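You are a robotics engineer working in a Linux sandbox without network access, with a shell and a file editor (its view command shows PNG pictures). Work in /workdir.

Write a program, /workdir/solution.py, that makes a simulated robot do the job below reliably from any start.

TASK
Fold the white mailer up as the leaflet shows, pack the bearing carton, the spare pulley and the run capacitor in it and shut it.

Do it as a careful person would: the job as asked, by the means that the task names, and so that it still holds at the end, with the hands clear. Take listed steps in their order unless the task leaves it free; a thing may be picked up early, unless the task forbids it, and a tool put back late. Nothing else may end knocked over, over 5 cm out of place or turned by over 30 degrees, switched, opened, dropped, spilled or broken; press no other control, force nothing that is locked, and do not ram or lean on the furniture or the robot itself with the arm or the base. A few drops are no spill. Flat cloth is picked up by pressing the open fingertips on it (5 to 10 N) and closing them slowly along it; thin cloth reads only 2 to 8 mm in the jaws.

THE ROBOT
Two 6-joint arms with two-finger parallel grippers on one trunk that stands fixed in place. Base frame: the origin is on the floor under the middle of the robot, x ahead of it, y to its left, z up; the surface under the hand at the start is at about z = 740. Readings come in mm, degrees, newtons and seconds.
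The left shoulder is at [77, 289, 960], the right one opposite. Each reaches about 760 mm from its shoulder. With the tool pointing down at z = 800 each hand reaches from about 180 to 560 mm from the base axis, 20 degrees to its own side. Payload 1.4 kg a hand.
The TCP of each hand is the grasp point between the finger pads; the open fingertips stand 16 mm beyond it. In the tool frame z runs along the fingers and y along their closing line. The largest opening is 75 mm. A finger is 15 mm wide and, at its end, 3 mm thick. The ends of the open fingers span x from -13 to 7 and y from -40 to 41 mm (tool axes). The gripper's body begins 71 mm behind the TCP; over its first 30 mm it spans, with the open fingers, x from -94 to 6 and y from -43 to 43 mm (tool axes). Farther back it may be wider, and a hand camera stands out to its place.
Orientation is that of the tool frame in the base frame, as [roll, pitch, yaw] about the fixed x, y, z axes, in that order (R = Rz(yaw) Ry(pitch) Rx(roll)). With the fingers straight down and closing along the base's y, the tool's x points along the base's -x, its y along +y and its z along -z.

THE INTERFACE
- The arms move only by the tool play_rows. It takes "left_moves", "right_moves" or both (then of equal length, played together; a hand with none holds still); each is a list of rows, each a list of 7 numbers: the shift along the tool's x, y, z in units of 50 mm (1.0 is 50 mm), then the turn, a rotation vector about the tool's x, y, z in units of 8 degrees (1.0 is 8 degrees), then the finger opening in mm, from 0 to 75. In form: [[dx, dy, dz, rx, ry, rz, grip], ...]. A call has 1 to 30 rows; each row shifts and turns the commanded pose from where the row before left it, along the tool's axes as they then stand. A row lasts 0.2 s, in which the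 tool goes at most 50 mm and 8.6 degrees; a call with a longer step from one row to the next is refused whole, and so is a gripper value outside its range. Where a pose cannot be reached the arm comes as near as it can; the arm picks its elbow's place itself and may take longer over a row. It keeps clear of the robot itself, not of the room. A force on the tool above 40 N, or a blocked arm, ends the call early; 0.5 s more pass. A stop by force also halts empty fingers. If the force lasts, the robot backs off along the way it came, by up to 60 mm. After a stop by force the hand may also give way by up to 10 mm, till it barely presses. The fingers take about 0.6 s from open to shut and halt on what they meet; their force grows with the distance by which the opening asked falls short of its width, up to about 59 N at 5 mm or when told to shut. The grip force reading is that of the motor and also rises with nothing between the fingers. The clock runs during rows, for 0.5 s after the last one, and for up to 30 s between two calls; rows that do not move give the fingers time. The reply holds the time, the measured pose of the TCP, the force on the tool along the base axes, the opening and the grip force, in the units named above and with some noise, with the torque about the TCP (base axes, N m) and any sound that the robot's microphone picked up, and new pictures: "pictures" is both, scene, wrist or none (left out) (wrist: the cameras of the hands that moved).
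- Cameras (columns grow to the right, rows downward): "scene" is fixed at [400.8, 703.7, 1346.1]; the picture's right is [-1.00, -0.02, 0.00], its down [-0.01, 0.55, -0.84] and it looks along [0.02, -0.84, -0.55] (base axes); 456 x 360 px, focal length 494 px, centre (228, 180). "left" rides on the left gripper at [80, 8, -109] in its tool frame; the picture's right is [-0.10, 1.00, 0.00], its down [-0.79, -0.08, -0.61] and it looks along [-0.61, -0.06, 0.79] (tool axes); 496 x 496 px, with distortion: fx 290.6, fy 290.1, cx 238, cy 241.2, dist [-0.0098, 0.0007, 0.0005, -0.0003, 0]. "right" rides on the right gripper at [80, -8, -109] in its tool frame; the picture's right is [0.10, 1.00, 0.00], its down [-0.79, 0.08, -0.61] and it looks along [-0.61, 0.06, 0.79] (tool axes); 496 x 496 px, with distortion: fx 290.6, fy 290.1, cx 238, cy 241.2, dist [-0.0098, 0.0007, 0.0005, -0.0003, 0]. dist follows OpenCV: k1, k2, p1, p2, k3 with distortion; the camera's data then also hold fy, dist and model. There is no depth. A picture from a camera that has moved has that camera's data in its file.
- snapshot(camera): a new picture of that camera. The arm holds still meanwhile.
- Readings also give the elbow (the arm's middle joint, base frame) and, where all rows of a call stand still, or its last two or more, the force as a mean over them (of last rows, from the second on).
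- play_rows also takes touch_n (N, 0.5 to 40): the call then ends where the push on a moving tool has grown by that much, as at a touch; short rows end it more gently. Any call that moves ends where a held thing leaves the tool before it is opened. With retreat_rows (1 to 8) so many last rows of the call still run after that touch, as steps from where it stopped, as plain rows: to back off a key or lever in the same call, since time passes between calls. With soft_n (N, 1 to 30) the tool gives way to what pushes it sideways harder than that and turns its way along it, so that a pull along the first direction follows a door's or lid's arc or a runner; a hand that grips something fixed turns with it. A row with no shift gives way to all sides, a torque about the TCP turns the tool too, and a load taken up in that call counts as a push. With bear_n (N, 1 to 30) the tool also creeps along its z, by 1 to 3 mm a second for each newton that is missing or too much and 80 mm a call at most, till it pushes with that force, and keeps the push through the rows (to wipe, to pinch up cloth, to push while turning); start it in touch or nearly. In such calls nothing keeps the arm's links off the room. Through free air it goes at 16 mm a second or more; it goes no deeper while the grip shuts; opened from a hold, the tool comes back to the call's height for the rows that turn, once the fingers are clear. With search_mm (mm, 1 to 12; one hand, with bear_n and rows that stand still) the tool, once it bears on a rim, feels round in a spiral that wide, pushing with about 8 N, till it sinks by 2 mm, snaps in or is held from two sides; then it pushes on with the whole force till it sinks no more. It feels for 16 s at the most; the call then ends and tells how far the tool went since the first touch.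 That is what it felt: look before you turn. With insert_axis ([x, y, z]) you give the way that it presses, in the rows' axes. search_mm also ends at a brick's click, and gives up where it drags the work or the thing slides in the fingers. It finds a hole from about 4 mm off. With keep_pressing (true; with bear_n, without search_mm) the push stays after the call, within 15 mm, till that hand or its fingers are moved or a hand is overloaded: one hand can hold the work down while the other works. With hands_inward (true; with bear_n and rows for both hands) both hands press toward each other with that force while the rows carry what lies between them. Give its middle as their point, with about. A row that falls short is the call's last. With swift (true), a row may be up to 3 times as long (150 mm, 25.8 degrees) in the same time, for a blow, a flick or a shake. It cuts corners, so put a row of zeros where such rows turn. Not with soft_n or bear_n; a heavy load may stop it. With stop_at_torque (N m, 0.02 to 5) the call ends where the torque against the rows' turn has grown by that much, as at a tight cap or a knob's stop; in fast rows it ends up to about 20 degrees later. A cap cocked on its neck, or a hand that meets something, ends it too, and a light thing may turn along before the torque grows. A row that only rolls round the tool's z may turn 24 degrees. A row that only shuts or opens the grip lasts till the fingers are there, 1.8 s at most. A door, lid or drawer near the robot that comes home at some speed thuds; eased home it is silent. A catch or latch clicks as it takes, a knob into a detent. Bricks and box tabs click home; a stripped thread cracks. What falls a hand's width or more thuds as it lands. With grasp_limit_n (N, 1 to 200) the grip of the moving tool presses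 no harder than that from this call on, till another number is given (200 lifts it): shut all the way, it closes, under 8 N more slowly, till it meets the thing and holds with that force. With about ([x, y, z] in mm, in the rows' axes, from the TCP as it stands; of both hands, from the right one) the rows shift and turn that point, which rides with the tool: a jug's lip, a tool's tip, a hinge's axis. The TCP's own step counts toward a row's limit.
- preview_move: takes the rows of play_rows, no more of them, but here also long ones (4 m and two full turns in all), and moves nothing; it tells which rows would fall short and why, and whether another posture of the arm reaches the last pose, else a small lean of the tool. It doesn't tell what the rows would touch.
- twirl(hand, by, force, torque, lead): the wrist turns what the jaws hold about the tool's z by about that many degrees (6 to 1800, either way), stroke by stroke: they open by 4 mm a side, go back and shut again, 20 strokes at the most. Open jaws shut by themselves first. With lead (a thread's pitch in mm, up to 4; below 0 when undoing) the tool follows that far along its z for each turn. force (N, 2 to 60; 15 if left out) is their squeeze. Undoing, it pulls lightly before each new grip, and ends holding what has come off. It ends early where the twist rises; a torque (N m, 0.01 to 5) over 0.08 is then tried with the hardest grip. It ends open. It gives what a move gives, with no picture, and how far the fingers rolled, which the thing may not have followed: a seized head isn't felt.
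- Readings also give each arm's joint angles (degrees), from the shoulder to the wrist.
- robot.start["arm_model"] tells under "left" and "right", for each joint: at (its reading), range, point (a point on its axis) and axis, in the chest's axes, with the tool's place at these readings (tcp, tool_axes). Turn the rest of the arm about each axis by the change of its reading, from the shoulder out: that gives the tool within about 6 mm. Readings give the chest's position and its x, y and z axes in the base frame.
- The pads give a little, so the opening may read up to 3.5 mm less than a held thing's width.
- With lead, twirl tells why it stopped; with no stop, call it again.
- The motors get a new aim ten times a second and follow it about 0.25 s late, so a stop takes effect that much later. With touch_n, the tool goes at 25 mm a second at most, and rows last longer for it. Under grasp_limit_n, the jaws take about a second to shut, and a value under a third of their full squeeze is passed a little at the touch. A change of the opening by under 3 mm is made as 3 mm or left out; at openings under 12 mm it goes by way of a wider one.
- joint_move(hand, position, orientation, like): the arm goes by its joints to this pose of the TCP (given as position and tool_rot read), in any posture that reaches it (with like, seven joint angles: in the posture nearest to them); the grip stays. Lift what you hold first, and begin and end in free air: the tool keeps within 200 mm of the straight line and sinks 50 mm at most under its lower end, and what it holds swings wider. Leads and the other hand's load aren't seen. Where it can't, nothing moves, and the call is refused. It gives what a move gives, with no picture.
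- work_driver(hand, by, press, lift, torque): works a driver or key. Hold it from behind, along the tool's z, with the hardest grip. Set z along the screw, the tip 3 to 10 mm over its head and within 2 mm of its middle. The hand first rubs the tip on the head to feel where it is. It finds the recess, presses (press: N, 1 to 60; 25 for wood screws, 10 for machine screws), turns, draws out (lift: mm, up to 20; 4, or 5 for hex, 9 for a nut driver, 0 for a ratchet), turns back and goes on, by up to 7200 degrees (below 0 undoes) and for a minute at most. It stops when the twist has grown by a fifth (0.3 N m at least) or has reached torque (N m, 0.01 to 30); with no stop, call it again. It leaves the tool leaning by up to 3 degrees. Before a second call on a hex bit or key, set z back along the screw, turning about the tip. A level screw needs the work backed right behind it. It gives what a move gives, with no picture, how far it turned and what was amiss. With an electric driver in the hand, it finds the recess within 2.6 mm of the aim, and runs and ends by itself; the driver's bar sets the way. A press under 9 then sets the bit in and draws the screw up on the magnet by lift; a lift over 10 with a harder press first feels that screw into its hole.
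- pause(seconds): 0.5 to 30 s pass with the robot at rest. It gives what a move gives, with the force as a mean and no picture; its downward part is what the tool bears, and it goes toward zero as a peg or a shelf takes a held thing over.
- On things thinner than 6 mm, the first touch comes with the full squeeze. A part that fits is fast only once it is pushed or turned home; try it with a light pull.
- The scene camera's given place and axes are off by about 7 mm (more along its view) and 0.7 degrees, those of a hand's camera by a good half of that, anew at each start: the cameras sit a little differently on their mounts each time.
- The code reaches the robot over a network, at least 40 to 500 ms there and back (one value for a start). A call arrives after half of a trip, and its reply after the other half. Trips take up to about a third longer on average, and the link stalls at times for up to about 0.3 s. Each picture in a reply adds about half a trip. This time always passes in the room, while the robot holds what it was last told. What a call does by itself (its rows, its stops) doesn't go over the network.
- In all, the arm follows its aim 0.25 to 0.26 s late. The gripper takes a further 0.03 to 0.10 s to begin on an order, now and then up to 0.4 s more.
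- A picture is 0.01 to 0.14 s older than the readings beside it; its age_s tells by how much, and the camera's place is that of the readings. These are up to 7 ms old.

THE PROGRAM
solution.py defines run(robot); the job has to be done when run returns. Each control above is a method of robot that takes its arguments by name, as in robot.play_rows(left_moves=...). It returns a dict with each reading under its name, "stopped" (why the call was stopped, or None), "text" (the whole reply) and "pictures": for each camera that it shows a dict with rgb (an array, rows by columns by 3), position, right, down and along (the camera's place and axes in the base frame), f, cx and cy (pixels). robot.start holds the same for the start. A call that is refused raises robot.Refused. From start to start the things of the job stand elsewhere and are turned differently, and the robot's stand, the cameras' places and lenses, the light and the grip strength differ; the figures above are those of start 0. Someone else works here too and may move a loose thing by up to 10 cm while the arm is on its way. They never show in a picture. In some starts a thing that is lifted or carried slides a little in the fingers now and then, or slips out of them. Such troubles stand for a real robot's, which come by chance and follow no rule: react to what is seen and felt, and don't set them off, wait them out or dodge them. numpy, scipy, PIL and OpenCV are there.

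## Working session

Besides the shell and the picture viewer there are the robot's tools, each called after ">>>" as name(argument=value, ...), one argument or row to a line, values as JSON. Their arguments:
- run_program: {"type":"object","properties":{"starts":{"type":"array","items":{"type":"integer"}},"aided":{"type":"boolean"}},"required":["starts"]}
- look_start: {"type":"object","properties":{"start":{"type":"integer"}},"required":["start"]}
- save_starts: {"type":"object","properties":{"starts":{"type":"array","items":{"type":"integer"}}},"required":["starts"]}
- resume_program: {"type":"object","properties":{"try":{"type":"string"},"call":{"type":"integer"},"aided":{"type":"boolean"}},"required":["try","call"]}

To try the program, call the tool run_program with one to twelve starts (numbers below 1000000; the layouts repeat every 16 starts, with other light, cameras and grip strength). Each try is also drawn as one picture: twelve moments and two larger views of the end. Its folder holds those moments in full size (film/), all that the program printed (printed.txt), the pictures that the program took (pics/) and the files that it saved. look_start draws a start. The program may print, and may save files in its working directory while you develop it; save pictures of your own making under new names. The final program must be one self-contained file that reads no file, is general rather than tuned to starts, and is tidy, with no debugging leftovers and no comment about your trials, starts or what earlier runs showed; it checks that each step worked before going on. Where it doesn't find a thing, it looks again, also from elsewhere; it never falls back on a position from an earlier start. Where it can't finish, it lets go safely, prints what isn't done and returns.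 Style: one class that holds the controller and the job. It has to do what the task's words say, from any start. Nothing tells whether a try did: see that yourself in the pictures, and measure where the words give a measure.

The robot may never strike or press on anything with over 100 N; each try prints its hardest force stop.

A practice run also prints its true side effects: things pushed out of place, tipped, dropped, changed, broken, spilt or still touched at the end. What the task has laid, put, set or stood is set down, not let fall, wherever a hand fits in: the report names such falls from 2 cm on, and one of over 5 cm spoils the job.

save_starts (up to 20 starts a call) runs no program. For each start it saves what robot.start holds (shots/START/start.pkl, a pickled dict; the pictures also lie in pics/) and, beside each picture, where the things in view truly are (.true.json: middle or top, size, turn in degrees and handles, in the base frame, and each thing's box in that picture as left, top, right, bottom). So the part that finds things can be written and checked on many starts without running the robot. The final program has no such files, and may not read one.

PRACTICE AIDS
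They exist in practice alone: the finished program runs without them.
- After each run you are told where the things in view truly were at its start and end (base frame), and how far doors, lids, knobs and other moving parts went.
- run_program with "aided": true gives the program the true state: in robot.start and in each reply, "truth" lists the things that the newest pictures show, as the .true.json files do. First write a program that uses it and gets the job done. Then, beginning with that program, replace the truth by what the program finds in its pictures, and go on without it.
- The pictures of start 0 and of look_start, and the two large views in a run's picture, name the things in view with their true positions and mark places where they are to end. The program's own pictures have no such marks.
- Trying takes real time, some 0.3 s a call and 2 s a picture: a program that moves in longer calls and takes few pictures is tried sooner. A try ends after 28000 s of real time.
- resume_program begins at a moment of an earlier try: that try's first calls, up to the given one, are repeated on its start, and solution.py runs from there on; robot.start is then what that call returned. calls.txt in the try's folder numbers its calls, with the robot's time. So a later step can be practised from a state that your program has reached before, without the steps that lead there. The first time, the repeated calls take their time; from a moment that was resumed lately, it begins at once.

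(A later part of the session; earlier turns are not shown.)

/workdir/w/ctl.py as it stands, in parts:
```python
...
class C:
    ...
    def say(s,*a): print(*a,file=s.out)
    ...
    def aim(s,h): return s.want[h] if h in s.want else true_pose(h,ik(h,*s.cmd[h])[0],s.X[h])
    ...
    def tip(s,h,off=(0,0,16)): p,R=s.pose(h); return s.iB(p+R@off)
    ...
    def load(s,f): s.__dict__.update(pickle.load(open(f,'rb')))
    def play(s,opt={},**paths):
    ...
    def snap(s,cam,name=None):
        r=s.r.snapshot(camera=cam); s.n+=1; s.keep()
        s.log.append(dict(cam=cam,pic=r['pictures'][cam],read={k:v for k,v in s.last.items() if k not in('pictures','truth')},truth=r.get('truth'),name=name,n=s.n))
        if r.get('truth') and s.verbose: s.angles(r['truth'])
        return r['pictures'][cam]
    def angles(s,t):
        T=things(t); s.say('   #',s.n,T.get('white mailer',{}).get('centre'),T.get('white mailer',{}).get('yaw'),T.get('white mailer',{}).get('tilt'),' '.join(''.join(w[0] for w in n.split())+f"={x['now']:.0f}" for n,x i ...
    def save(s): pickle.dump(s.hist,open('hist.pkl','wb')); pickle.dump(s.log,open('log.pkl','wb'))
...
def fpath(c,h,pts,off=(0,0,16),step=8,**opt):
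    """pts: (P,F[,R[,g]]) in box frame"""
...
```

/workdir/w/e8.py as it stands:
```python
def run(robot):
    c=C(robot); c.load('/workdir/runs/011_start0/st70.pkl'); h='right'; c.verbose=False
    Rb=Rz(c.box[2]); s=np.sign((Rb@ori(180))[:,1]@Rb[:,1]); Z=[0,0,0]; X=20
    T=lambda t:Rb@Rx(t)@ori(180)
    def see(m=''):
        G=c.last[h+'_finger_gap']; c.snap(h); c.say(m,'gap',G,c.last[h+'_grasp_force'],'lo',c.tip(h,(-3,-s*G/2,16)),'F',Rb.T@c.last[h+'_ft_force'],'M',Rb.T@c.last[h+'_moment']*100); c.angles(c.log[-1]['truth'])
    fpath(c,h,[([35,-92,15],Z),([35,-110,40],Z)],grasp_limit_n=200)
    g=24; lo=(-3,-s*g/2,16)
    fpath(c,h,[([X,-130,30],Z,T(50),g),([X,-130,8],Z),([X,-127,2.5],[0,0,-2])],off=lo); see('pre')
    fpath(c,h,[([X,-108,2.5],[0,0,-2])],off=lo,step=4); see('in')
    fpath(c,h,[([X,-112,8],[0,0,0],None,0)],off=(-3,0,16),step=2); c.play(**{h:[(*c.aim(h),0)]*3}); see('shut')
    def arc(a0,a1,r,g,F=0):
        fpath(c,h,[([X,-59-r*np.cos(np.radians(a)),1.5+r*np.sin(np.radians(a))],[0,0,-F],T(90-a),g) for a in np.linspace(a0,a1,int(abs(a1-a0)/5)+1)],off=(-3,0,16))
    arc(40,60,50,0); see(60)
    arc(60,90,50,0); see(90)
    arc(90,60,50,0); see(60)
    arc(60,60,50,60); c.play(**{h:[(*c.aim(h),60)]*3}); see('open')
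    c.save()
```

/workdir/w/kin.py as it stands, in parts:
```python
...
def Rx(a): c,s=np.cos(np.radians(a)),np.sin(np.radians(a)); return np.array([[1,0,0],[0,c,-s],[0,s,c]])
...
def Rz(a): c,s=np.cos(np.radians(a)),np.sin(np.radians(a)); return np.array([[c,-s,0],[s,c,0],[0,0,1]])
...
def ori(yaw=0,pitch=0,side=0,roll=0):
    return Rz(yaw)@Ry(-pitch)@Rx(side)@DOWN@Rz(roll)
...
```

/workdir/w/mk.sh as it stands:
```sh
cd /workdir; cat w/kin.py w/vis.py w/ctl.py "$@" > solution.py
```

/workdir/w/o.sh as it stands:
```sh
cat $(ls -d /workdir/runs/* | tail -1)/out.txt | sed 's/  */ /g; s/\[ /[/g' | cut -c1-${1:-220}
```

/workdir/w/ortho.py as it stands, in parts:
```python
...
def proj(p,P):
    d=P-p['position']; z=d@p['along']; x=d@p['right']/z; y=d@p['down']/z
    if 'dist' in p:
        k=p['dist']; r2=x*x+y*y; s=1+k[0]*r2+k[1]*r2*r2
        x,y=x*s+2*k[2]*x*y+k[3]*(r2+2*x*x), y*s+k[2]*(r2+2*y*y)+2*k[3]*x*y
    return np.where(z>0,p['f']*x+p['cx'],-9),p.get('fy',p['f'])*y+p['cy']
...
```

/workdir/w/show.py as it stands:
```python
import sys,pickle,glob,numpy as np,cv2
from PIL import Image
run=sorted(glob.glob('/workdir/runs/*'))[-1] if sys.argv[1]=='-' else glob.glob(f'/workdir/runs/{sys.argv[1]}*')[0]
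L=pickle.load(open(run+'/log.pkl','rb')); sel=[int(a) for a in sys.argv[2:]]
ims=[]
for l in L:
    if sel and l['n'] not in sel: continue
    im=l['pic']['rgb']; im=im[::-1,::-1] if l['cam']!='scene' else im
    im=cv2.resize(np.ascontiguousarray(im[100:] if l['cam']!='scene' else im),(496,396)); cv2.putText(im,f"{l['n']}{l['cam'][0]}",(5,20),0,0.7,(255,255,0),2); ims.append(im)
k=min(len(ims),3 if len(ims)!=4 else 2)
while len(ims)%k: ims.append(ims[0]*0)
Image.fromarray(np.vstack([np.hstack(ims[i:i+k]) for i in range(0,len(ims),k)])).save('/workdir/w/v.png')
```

>>> resume_program(
  try="011_start0",
  call=70,
  aided=true,
)

```text
start 0: the program ran to its end; ended at 108 s after 17 calls; force stops 0; side effects: none; picture: runs/013_start0/film.png
truly, at the start (base frame, mm): white mailer middle [374.0, -138.0, 741.0], turned -129.0 degrees; bearing carton middle [509.0, 118.0, 749.0], turned 107.0 degrees; white mailer inside top [377.0, -140.0, 743.0], turned -129.0 degrees; spare pulley middle [564.0, -58.0, 749.0], turned -30.0 degrees; run capacitor middle [620.0, 89.0, 750.0], turned -49.0 degrees; white mailer right outer wall middle [296.0, -235.0, 741.0], turned to -0.0 degrees (shut 90.0, open 0.0); white mailer back wall middle [445.0, -195.0, 741.0], turned to -0.0 degrees (shut 90.0, open 0.0); white mailer left front ear middle [378.0, 9.0, 741.0], turned to -0.0 degrees (shut 90.0, open 0.0); white mailer right back ear middle [371.0, -284.0, 741.0], turned to 0.0 degrees (shut 90.0, open 0.0); white mailer right wall top middle [274.0, -262.0, 741.0], turned to 0.0 degrees (shut 90.0, open 0.0); white mailer front wall middle [304.0, -81.0, 741.0], turned to 0.0 degrees (shut 90.0, open 0.0); white mailer right front ear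 middle [232.0, -172.0, 741.0], turned to -0.0 degrees (shut 90.0, open 0.0); white mailer right inner wall middle [252.0, -289.0, 741.0], turned to 0.0 degrees (shut 90.0, open 0.0); white mailer left outer wall middle [453.0, -40.0, 741.0], turned to -0.0 degrees (shut 90.0, open 0.0); white mailer lid middle [514.0, -250.0, 741.0], turned to -0.0 degrees (shut 90.0, open 0.0); white mailer right lid wing middle [448.0, -333.0, 741.0], turned to 0.0 degrees (shut 90.0, open 0.0)
truly, at the end (base frame, mm): white mailer middle [373.0, -136.0, 742.0], turned -129.0 degrees; bearing carton middle [509.0, 118.0, 749.0], turned 107.0 degrees; white mailer inside top [376.0, -138.0, 743.0], turned -129.0 degrees; spare pulley middle [564.0, -58.0, 749.0], turned -30.0 degrees; run capacitor middle [620.0, 89.0, 750.0], turned -49.0 degrees; white mailer front wall middle [303.0, -79.0, 746.0], turned to 9.0 degrees (shut 90.0, open 0.0); white mailer right front ear middle [231.0, -170.0, 746.0], turned to 0.0 degrees (shut 90.0, open 0.0); white mailer left front ear middle [377.0, 11.0, 746.0], turned to -0.0 degrees (shut 90.0, open 0.0); white mailer right outer wall middle [295.0, -233.0, 742.0], turned to 0.1 degrees (shut 90.0, open 0.0); white mailer left outer wall middle [452.0, -38.0, 742.0], turned to 0.0 degrees (shut 90.0, open 0.0); white mailer back wall middle [444.0, -193.0, 742.0], turned to -0.1 degrees (shut 90.0, open 0.0); white mailer right back ear middle [369.0, -282.0, 742.0], turned to 0.1 degrees (shut 90.0, open 0.0); white mailer left wall top middle [474.0, -11.0, 742.0], turned to -0.0 degrees (shut 90.0, open 0.0); white mailer left back ear middle [515.0, -101.0, 742.0], turned to -0.0 degrees (shut 90.0, open 0.0); white mailer left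 inner wall middle [495.0, 15.0, 742.0], turned to -0.0 degrees (shut 90.0, open 0.0); white mailer lid middle [513.0, -248.0, 742.0], turned to 0.0 degrees (shut 90.0, open 0.0)
truly, parts that move: white mailer right outer wall turns from 90 (shut) to 0 (open) degrees: -0 at the start, -0 to 0.1 on the way, 0.1 at the end; white mailer back wall turns from 90 (shut) to 0 (open) degrees: -0 at the start, -0.1 to -0 on the way, -0.1 at the end; white mailer left front ear turns from 90 (shut) to 0 (open) degrees: -0 at the start, -0 to -0 on the way, -0 at the end; white mailer right back ear turns from 90 (shut) to 0 (open) degrees: 0 at the start, 0 to 0.1 on the way, 0.1 at the end; white mailer right wall top turns from 90 (shut) to 0 (open) degrees: 0 at the start, 0 to 0 on the way, 0 at the end; white mailer front wall turns from 90 (shut) to 0 (open) degrees: 0 at the start, 0 to 9 on the way, 9 at the end; white mailer right front ear turns from 90 (shut) to 0 (open) degrees: -0 at the start, -0 to -0 on the way, 0 at the end; white mailer right inner wall turns from 90 (shut) to 0 (open) degrees: 0 at the start, 0 to 0 on the way, 0 at the end
```

```bash
cd /workdir; sh w/o.sh; python3 w/show.py -
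```

```text
TXT ["right hand out of reach, approached as far as the arm can: row 15 (row 15: the arm would meet the robot's body; short by 6.0 mm and 0.0 degrees)"]
pre gap 24.0 0.0 lo [21.3 -129. 28. ] F [-0. 0.6 1.8] M [-24.3 -20.8 -5. ]
 # 73 [373.0, -136.0, 742.0] -129.0 0 fw=9
TXT ["right hand out of reach, approached as far as the arm can: row 1 (row 1: the arm would meet the robot's body; short by 4.0 mm and 0.0 degrees)"]
in gap 24.0 0.1 lo [21.4 -128.9 28.1] F [-0.5 0.9 2.1] M [-22.5 -29.5 -14. ]
 # 75 [373.0, -136.0, 742.0] -129.0 0 fw=9
shut gap 0.0 44.8 lo [22.4 -120.7 36.2] F [-1.4 -0.1 1.7] M [-25.1 -34.2 -12. ]
 # 78 [373.0, -136.0, 742.0] -129.0 0 
60 gap 0.0 44.6 lo [20.5 -95.1 66.8] F [-1.3 0.6 0.3] M [-0.5 -4.2 -3. ]
 # 80 [373.0, -136.0, 742.0] -129.0 0 fw=9
90 gap 0.0 44.8 lo [21.3 -69.9 75.4] F [2.3 -1.2 -0.2] M [3. 1.1 2. ]
 # 82 [373.0, -136.0, 742.0] -129.0 0 fw=9
60 gap 0.0 45.1 lo [21.9 -94.5 67.8] F [0.7 1.2 0.2] M [-2.2 -0.5 2. ]
 # 84 [373.0, -136.0, 742.0] -129.0 0 fw=9
open gap 59.7 0.0 lo [20.4 -120.5 52.9] F [-0.1 -0.1 0.5] M [0.5 -2.2 -1. ]
 # 87 [373.0, -136.0, 742.0] -129.0 0 fw=9
```

```bash
cd /workdir; sed -i 's/X=20/X=-45/' w/e8.py; sh w/mk.sh w/e8.py
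```

```text
(no output)
```

>>> resume_program(
  try="011_start0",
  call=70,
  aided=true,
)

```text
start 0: the program ran to its end; ended at 108 s after 17 calls; force stops 0; side effects: none; picture: runs/014_start0/film.png
truly, at the start (base frame, mm): white mailer middle [374.0, -138.0, 741.0], turned -129.0 degrees; bearing carton middle [509.0, 118.0, 749.0], turned 107.0 degrees; white mailer inside top [377.0, -140.0, 743.0], turned -129.0 degrees; spare pulley middle [564.0, -58.0, 749.0], turned -30.0 degrees; run capacitor middle [620.0, 89.0, 750.0], turned -49.0 degrees; white mailer right outer wall middle [296.0, -235.0, 741.0], turned to -0.0 degrees (shut 90.0, open 0.0); white mailer back wall middle [445.0, -195.0, 741.0], turned to -0.0 degrees (shut 90.0, open 0.0); white mailer left front ear middle [378.0, 9.0, 741.0], turned to -0.0 degrees (shut 90.0, open 0.0); white mailer right back ear middle [371.0, -284.0, 741.0], turned to 0.0 degrees (shut 90.0, open 0.0); white mailer right wall top middle [274.0, -262.0, 741.0], turned to 0.0 degrees (shut 90.0, open 0.0); white mailer front wall middle [304.0, -81.0, 741.0], turned to 0.0 degrees (shut 90.0, open 0.0); white mailer right front ear middle [232.0, -172.0, 741.0], turned to -0.0 degrees (shut 90.0, open 0.0); white mailer right inner wall middle [252.0, -289.0, 741.0], turned to 0.0 degrees (shut 90.0, open 0.0); white mailer left outer wall middle [453.0, -40.0, 741.0], turned to -0.0 degrees (shut 90.0, open 0.0); white mailer lid middle [514.0, -250.0, 741.0], turned to -0.0 degrees (shut 90.0, open 0.0); white mailer right lid wing middle [448.0, -333.0, 741.0], turned to 0.0 degrees (shut 90.0, open 0.0)
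truly, at the end (base frame, mm): white mailer middle [382.0, -143.0, 741.0], turned -129.0 degrees; bearing carton middle [509.0, 118.0, 749.0], turned 107.0 degrees; white mailer inside top [385.0, -146.0, 743.0], turned -129.0 degrees; spare pulley middle [564.0, -58.0, 749.0], turned -30.0 degrees; run capacitor middle [620.0, 89.0, 750.0], turned -49.0 degrees; white mailer front wall middle [318.0, -91.0, 762.0], turned to 40.7 degrees (shut 90.0, open 0.0); white mailer left front ear middle [392.0, -1.0, 761.0], turned to -0.0 degrees (shut 90.0, open 0.0); white mailer left outer wall middle [461.0, -46.0, 742.0], turned to 0.3 degrees (shut 90.0, open 0.0); white mailer left wall top middle [483.0, -19.0, 742.0], turned to -0.0 degrees (shut 90.0, open 0.0); white mailer left inner wall middle [505.0, 7.0, 742.0], turned to -0.0 degrees (shut 90.0, open 0.0); white mailer back wall middle [453.0, -200.0, 741.0], turned to -0.0 degrees (shut 90.0, open 0.0); white mailer left back ear middle [525.0, -109.0, 742.0], turned to 0.3 degrees (shut 90.0, open 0.0); white mailer right back ear middle [378.0, -290.0, 742.0], turned to 0.1 degrees (shut 90.0, open 0.0); white mailer lid middle [522.0, -256.0, 742.0], turned to 0.0 degrees (shut 90.0, open 0.0); white mailer left lid wing middle [588.0, -175.0, 742.0], turned to 0.3 degrees (shut 90.0, open 0.0); white mailer right lid wing middle [456.0, -339.0, 742.0], turned to 0.0 degrees (shut 90.0, open 0.0)
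truly, parts that move: white mailer right outer wall turns from 90 (shut) to 0 (open) degrees: -0 at the start, -0 to 0.1 on the way, 0.1 at the end; white mailer back wall turns from 90 (shut) to 0 (open) degrees: -0 at the start, -0.1 to 0.9 on the way, -0 at the end; white mailer left front ear turns from 90 (shut) to 0 (open) degrees: -0 at the start, -0 to -0 on the way, -0 at the end; white mailer right back ear turns from 90 (shut) to 0 (open) degrees: 0 at the start, 0 to 0.1 on the way, 0.1 at the end; white mailer right wall top turns from 90 (shut) to 0 (open) degrees: 0 at the start, 0 to 0 on the way, 0 at the end; white mailer front wall turns from 90 (shut) to 0 (open) degrees: 0 at the start, 0 to 83.3 on the way, 40.7 at the end; white mailer right front ear turns from 90 (shut) to 0 (open) degrees: -0 at the start, -0 to -0 on the way, 0 at the end; white mailer right inner wall turns from 90 (shut) to 0 (open) degrees: 0 at the start, 0 to 0 on the way, 0 at the end
```

```bash
cd /workdir; sh w/o.sh; python3 w/show.py -
```

```text
pre gap 24.0 0.0 lo [-45.6 -129.1 3.7] F [-4.3 -1.2 3. ] M [-14. -17.7 -11. ]
 # 73 [373.0, -136.0, 742.0] -129.0 0 fw=9
in gap 24.0 0.1 lo [-48.2 -122.4 3.5] F [-0.1 -4.8 3.9] M [-7.3 -2. -5. ]
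 # 75 [373.0, -136.0, 742.0] -129.0 0 fw=9
shut gap 3.0 59.2 lo [-48.3 -106.8 21.2] F [1.3 1.3 3.4] M [32.8 7.1 -8. ]
 # 78 [381.0, -141.0, 741.0] -129.0 0 fw=21
60 gap 2.1 58.7 lo [-49.7 -83.7 49.4] F [-1.8 -1.2 1.3] M [26.1 4.2 0. ]
 # 80 [383.0, -142.0, 742.0] -129.0 1 bw=1 fw=51
90 gap 2.1 58.8 lo [-49.3 -55.9 59.6] F [0. -1.3 1. ] M [21.2 5.5 -8. ]
 # 82 [383.0, -143.0, 742.0] -129.0 0 fw=83
60 gap 1.8 58.6 lo [-47.8 -82.4 50.5] F [0.5 -0.5 2. ] M [11.3 -7.6 1. ]
 # 84 [381.0, -142.0, 741.0] -129.0 0 fw=57
open gap 60.0 0.0 lo [-46.7 -109.3 31.7] F [-1. -0.4 0.5] M [0.8 0.6 2. ]
 # 87 [382.0, -143.0, 741.0] -129.0 0 fw=41
```

View /workdir/w/v.png

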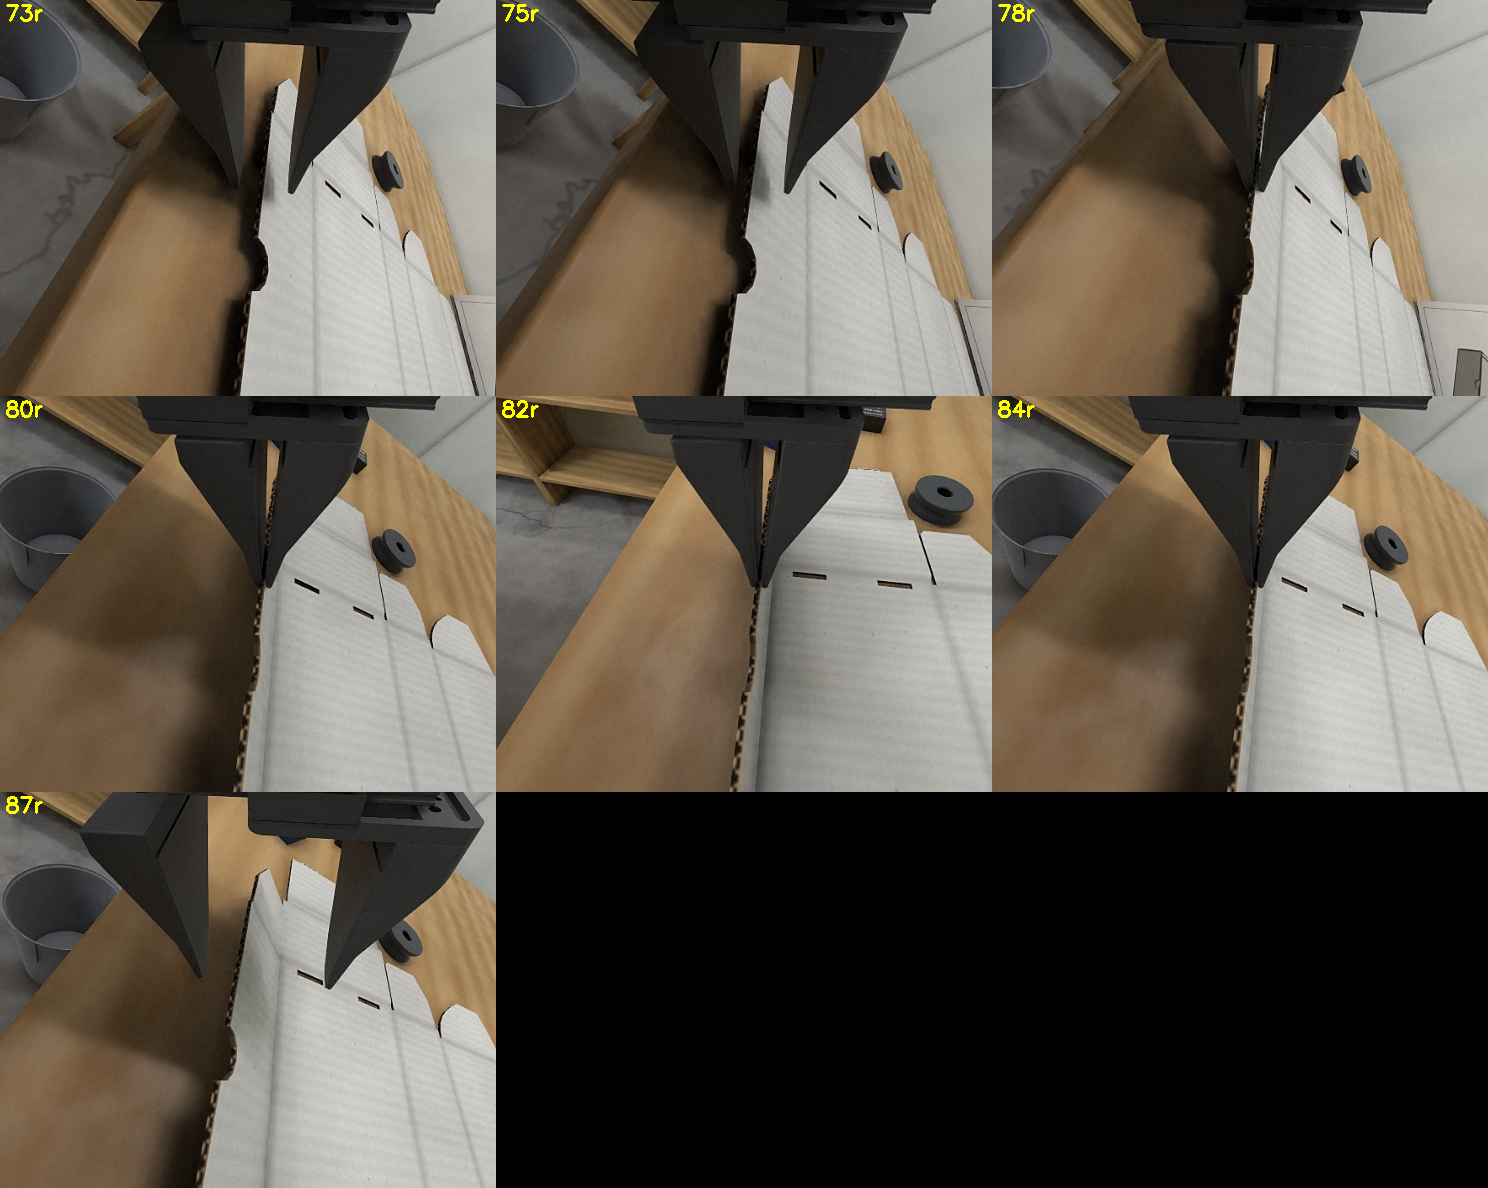

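```bash
cd /workdir
cat > w/e9.py <<'E'
def run(robot):
    c=C(robot); c.load('/workdir/runs/014_start0/st87.pkl'); h='right'; c.verbose=False
    c.box[:2]+=[8,-5]
    Rb=Rz(c.box[2]); s=np.sign((Rb@ori(180))[:,1]@Rb[:,1]); Z=[0,0,0]; X=-30
    T=lambda t:Rb@Rx(t)@ori(180)
    def see(m=''):
        G=c.last[h+'_finger_gap']; c.snap(h); c.say(m,'gap',G,c.last[h+'_grasp_force'],'tip',c.tip(h,(-3,0,16)),'F',Rb.T@c.last[h+'_ft_force'],'M',Rb.T@c.last[h+'_moment']*100); c.angles(c.log[-1]['truth'])
    def arc(a0,a1,r,g,F=0,lag=0):
        fpath(c,h,[([X,-59-r*np.cos(np.radians(a)),1.5+r*np.sin(np.radians(a))],[0,0,-F],T(90-a+lag),g) for a in np.linspace(a0,a1,int(abs(a1-a0)/5)+1)],off=(-3,0,16))
    def grip(g): c.play(**{h:[(*c.aim(h),g)]*3})
    arc(45,45,70,40); arc(45,45,40,40); grip(0); see('shut')
    arc(45,115,40,0); see(115)
    arc(115,65,40,0); grip(50); see('open'); grip(0)
    arc(65,145,40,0); see(145)
    arc(145,80,40,0); grip(50); see('open')
    arc(80,80,80,50)
    # press flat with shut fingers
    fpath(c,h,[([X,-90,75],Z,T(0),0),([X,-85,45],Z)],off=(-3,0,16))
    arc(75,75,45,0,lag=-15)
    fpath(c,h,[([X,-59,52],Z),([X,-35,40],Z),([X,-20,20],Z),([X,-15,6],[0,0,-8])],off=(-3,0,16)); see('flat')
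    fpath(c,h,[([X,-15,10],Z),([X,-35,45],Z),([X,-50,80],Z)],off=(-3,0,16)); see('free')
    robot.pause(seconds=30); c.n+=1; see('30s')
    robot.pause(seconds=30); robot.pause(seconds=30); c.n+=2; see('90s')
    c.save()
E
sh w/mk.sh w/e9.py
```

```text
(no output)
```

>>> resume_program(
  try="014_start0",
  call=87,
  aided=true,
)

```text
start 0: the program ran to its end; ended at 236 s after 27 calls; force stops 0; side effects: none; picture: runs/015_start0/film.png
truly, at the start (base frame, mm): white mailer middle [374.0, -138.0, 741.0], turned -129.0 degrees; bearing carton middle [509.0, 118.0, 749.0], turned 107.0 degrees; white mailer inside top [377.0, -140.0, 743.0], turned -129.0 degrees; spare pulley middle [564.0, -58.0, 749.0], turned -30.0 degrees; run capacitor middle [620.0, 89.0, 750.0], turned -49.0 degrees; white mailer right outer wall middle [296.0, -235.0, 741.0], turned to -0.0 degrees (shut 90.0, open 0.0); white mailer back wall middle [445.0, -195.0, 741.0], turned to -0.0 degrees (shut 90.0, open 0.0); white mailer left front ear middle [378.0, 9.0, 741.0], turned to -0.0 degrees (shut 90.0, open 0.0); white mailer right back ear middle [371.0, -284.0, 741.0], turned to 0.0 degrees (shut 90.0, open 0.0); white mailer right wall top middle [274.0, -262.0, 741.0], turned to 0.0 degrees (shut 90.0, open 0.0); white mailer front wall middle [304.0, -81.0, 741.0], turned to 0.0 degrees (shut 90.0, open 0.0); white mailer right front ear middle [232.0, -172.0, 741.0], turned to -0.0 degrees (shut 90.0, open 0.0); white mailer right inner wall middle [252.0, -289.0, 741.0], turned to 0.0 degrees (shut 90.0, open 0.0); white mailer left outer wall middle [453.0, -40.0, 741.0], turned to -0.0 degrees (shut 90.0, open 0.0); white mailer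 lid middle [514.0, -250.0, 741.0], turned to -0.0 degrees (shut 90.0, open 0.0); white mailer right lid wing middle [448.0, -333.0, 741.0], turned to 0.0 degrees (shut 90.0, open 0.0)
truly, at the end (base frame, mm): white mailer middle [405.0, -162.0, 742.0], turned -128.0 degrees; bearing carton middle [509.0, 118.0, 749.0], turned 107.0 degrees; white mailer inside top [408.0, -164.0, 743.0], turned -128.0 degrees; spare pulley middle [579.0, -68.0, 749.0], turned -24.0 degrees; run capacitor middle [620.0, 89.0, 750.0], turned -49.0 degrees; white mailer front wall middle [349.0, -118.0, 770.0], turned to 67.5 degrees (shut 90.0, open 0.0); white mailer left front ear middle [421.0, -27.0, 769.0], turned to -0.0 degrees (shut 90.0, open 0.0); white mailer left outer wall middle [482.0, -64.0, 742.0], turned to 0.0 degrees (shut 90.0, open 0.0); white mailer left wall top middle [504.0, -37.0, 742.0], turned to -0.0 degrees (shut 90.0, open 0.0); white mailer back wall middle [476.0, -218.0, 742.0], turned to -0.0 degrees (shut 90.0, open 0.0); white mailer left inner wall middle [525.0, -10.0, 742.0], turned to -0.0 degrees (shut 90.0, open 0.0); white mailer left back ear middle [547.0, -126.0, 742.0], turned to 0.5 degrees (shut 90.0, open 0.0); white mailer lid middle [545.0, -273.0, 742.0], turned to 0.1 degrees (shut 90.0, open 0.0); white mailer left lid wing middle [611.0, -191.0, 742.0], turned to 0.5 degrees (shut 90.0, open 0.0); white mailer right lid wing middle [480.0, -356.0, 742.0], turned to 0.1 degrees (shut 90.0, open 0.0); white mailer tuck flap middle [612.0, -326.0, 742.0], turned to 0.0 degrees (shut 90.0, open 0.0)
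truly, parts that move: white mailer right outer wall turns from 90 (shut) to 0 (open) degrees: -0 at the start, -0 to 0.1 on the way, 0 at the end; white mailer back wall turns from 90 (shut) to 0 (open) degrees: -0 at the start, -0.1 to 1.7 on the way, -0 at the end; white mailer left front ear turns from 90 (shut) to 0 (open) degrees: -0 at the start, -0 to -0 on the way, -0 at the end; white mailer right back ear turns from 90 (shut) to 0 (open) degrees: 0 at the start, 0 to 0 on the way, 0 at the end; white mailer right wall top turns from 90 (shut) to 0 (open) degrees: 0 at the start, 0 to 0 on the way, 0 at the end; white mailer front wall turns from 90 (shut) to 0 (open) degrees: 0 at the start, 0 to 128.8 on the way, 67.5 at the end; white mailer right front ear turns from 90 (shut) to 0 (open) degrees: -0 at the start, -0 to -0 on the way, 0 at the end; white mailer right inner wall turns from 90 (shut) to 0 (open) degrees: 0 at the start, 0 to 0 on the way, 0 at the end
```

```bash
cd /workdir; sh w/o.sh; python3 w/show.py -
```

```text
shut gap 2.4 58.7 tip [-32.1 -88.5 32.3] F [0.5 -1. 0.8] M [7.5 3.4 -2. ]
 # 91 [382.0, -143.0, 741.0] -129.0 0 fw=44
115 gap 2.4 58.8 tip [-33.4 -40.5 42.9] F [0.8 -1. 1.1] M [13.3 10.6 -10. ]
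 # 93 [383.0, -143.0, 742.0] -129.0 0 fw=113
open gap 50.1 0.1 tip [-32.5 -76.1 38.9] F [0.9 0.2 -0.2] M [3. 1.1 0. ]
 # 96 [383.0, -142.0, 742.0] -129.0 0 fw=58
UNREACHABLE right [383.4 -112.3 793.3] (array([19.3, 71.1, -40.4, 89.5, 34.1, -38.5]), np.float64(-1.5283213695719837))
UNREACHABLE right [385.2 -113.1 792.4] (array([18.5, 74.4, -45.3, 93.5, 35.7, -40.4]), np.float64(-5.522900601612335))
UNREACHABLE right [387.1 -114. 791.5] (array([17.8, 78.2, -51.2, 98.1, 37.2, -42.3]), np.float64(-10.127552770633372))
UNREACHABLE right [388.9 -114.7 790.4] (array([17.2, 83. , -59. , 103.7, 38.7, -44.3]), np.float64(-15.745864612491616))
UNREACHABLE right [390. -115.7 789.4] (array([16.5, 92. , -75.5, 113.9, 40.1, -46.4]), np.float64(-25.901615939807314))
UNREACHABLE right [380.8 -120.6 788. ] (array([15.4, 94.1, -75.5, 117.6, 42.7, -50.8]), np.float64(-29.58741008549613))
TXT ['right hand out of reach, approached as far as the arm can: row 20 (row 20: joint 4 at its end (1 is at the shoulder); short by 4.0 mm and 3.0 degrees)']
145 gap 2.4 58.3 tip [-32.2 -32.8 37.6] F [-1.6 0.2 1.2] M [12.7 -14.2 8. ]
 # 99 [382.0, -141.0, 743.0] -128.0 2 bw=2 fw=127
UNREACHABLE right [386.9 -112.4 795.6] (array([18.5, 74.9, -47.1, 94.9, 35.9, -40.8]), np.float64(-6.892946077312217))
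UNREACHABLE right [389.2 -113.8 792.7] (array([17.4, 81.8, -57.6, 102.8, 38.4, -43.9]), np.float64(-14.78478137815371))
UNREACHABLE right [388.4 -116.3 790. ] (array([16.4, 92.3, -75.5, 114.6, 40.6, -47.2]), np.float64(-26.628351133710993))
UNREACHABLE right [380.8 -120.6 788. ] (array([15.4, 94.1, -75.5, 117.6, 42.7, -50.8]), np.float64(-29.587410085497993))
UNREACHABLE right [390. -115.7 789.4] (array([16.5, 92. , -75.5, 113.9, 40.1, -46.4]), np.float64(-25.901615939807314))
UNREACHABLE right [388.9 -114.7 790.4] (array([17.2, 83. , -59. , 103.7, 38.7, -44.3]), np.float64(-15.745864612491644))
UNREACHABLE right [387.1 -114. 791.5] (array([17.8, 78.2, -51.2, 98.1, 37.2, -42.3]), np.float64(-10.127552770633372))
UNREACHABLE right [383.4 -112.3 793.3] (array([19.3, 71.1, -40.4, 89.5, 34.1, -38.5]), np.float64(-1.52832136957187))
TXT ['right hand out of reach, approached as far as the arm can: row 1 (row 1: joint 4 at its end (1 is at the shoulder); short by 4.0 mm and 4.0 degrees)']
UNREACHABLE right [381.6 -112.1 795.1] (array([19.4, 69.5, -38.1, 88. , 33.9, -38.3]), np.float64(-0.03336652754990155))
UNREACHABLE right [381.6 -112.1 795.1] (array([19.4, 69.5, -38.1, 88. , 33.9, -38.3]), np.float64(-0.03336652754990155))
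UNREACHABLE right [381.6 -112.1 795.1] (array([19.4, 69.5, -38.1, 88. , 33.9, -38.3]), np.float64(-0.03336652754990155))
open gap 50.4 1.1 tip [-29.8 -39. 34.9] F [-0.5 -0.8 -0.3] M [2. -0.9 2. ]
 # 102 [382.0, -145.0, 742.0] -129.0 0 fw=99
flat gap 0.0 45.2 tip [-30.7 -34.5 1.2] F [-0. -4.1 9.3] M [8.7 8.3 6. ]
 # 107 [401.0, -159.0, 742.0] -128.0 0 fw=112
free gap 0.0 44.3 tip [-28.1 -52.5 73.5] F [0.1 1.1 0.7] M [-3.4 1.1 1. ]
 # 109 [405.0, -162.0, 742.0] -128.0 0 fw=68
30s gap 0.0 44.3 tip [-28.1 -52.5 73.5] F [0.1 1.1 0.7] M [-3.4 1.1 1. ]
 # 111 [405.0, -162.0, 742.0] -128.0 0 fw=68
90s gap 0.0 44.3 tip [-28.1 -52.5 73.5] F [0.1 1.1 0.7] M [-3.4 1.1 1. ]
 # 114 [405.0, -162.0, 742.0] -128.0 0 fw=68
```

```bash
cd /workdir
cat > w/o3.py <<'E'
import sys; sys.path.insert(0,'w')
from ortho import *
ims=[]
for s in (1,2,7,9,4,12,15,3):
    d=pickle.load(open(f'shots/{s}/start.pkl','rb')); sc=2.5
    xs=300-np.arange(200)*sc; ys=550-np.arange(440)*sc
    P=np.stack(np.broadcast_arrays(xs[:,None],ys[None,:],893.),-1)
    p=d['pictures']['scene']; u,v=proj(p,P)
    out=cv2.remap(p['rgb'],u.astype('f4'),v.astype('f4'),cv2.INTER_LINEAR); out=(255*(out/255)**0.6).astype('u1')
    f=lambda x,y:(int((550-y)/sc),int((300-x)/sc))
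    for y in (300,-300): cv2.circle(out,f(60,y),3,(255,0,0),-1)
    for x in (0,100,200):
        for y in range(-500,501,100): cv2.circle(out,f(x,y),1,(0,255,0),-1)
    ims.append(out)
Image.fromarray(np.vstack([np.hstack(ims[i*2:i*2+2]) for i in range(4)])).save('w/v.png')
E
python3 w/o3.py
```

```text
(no output)
```

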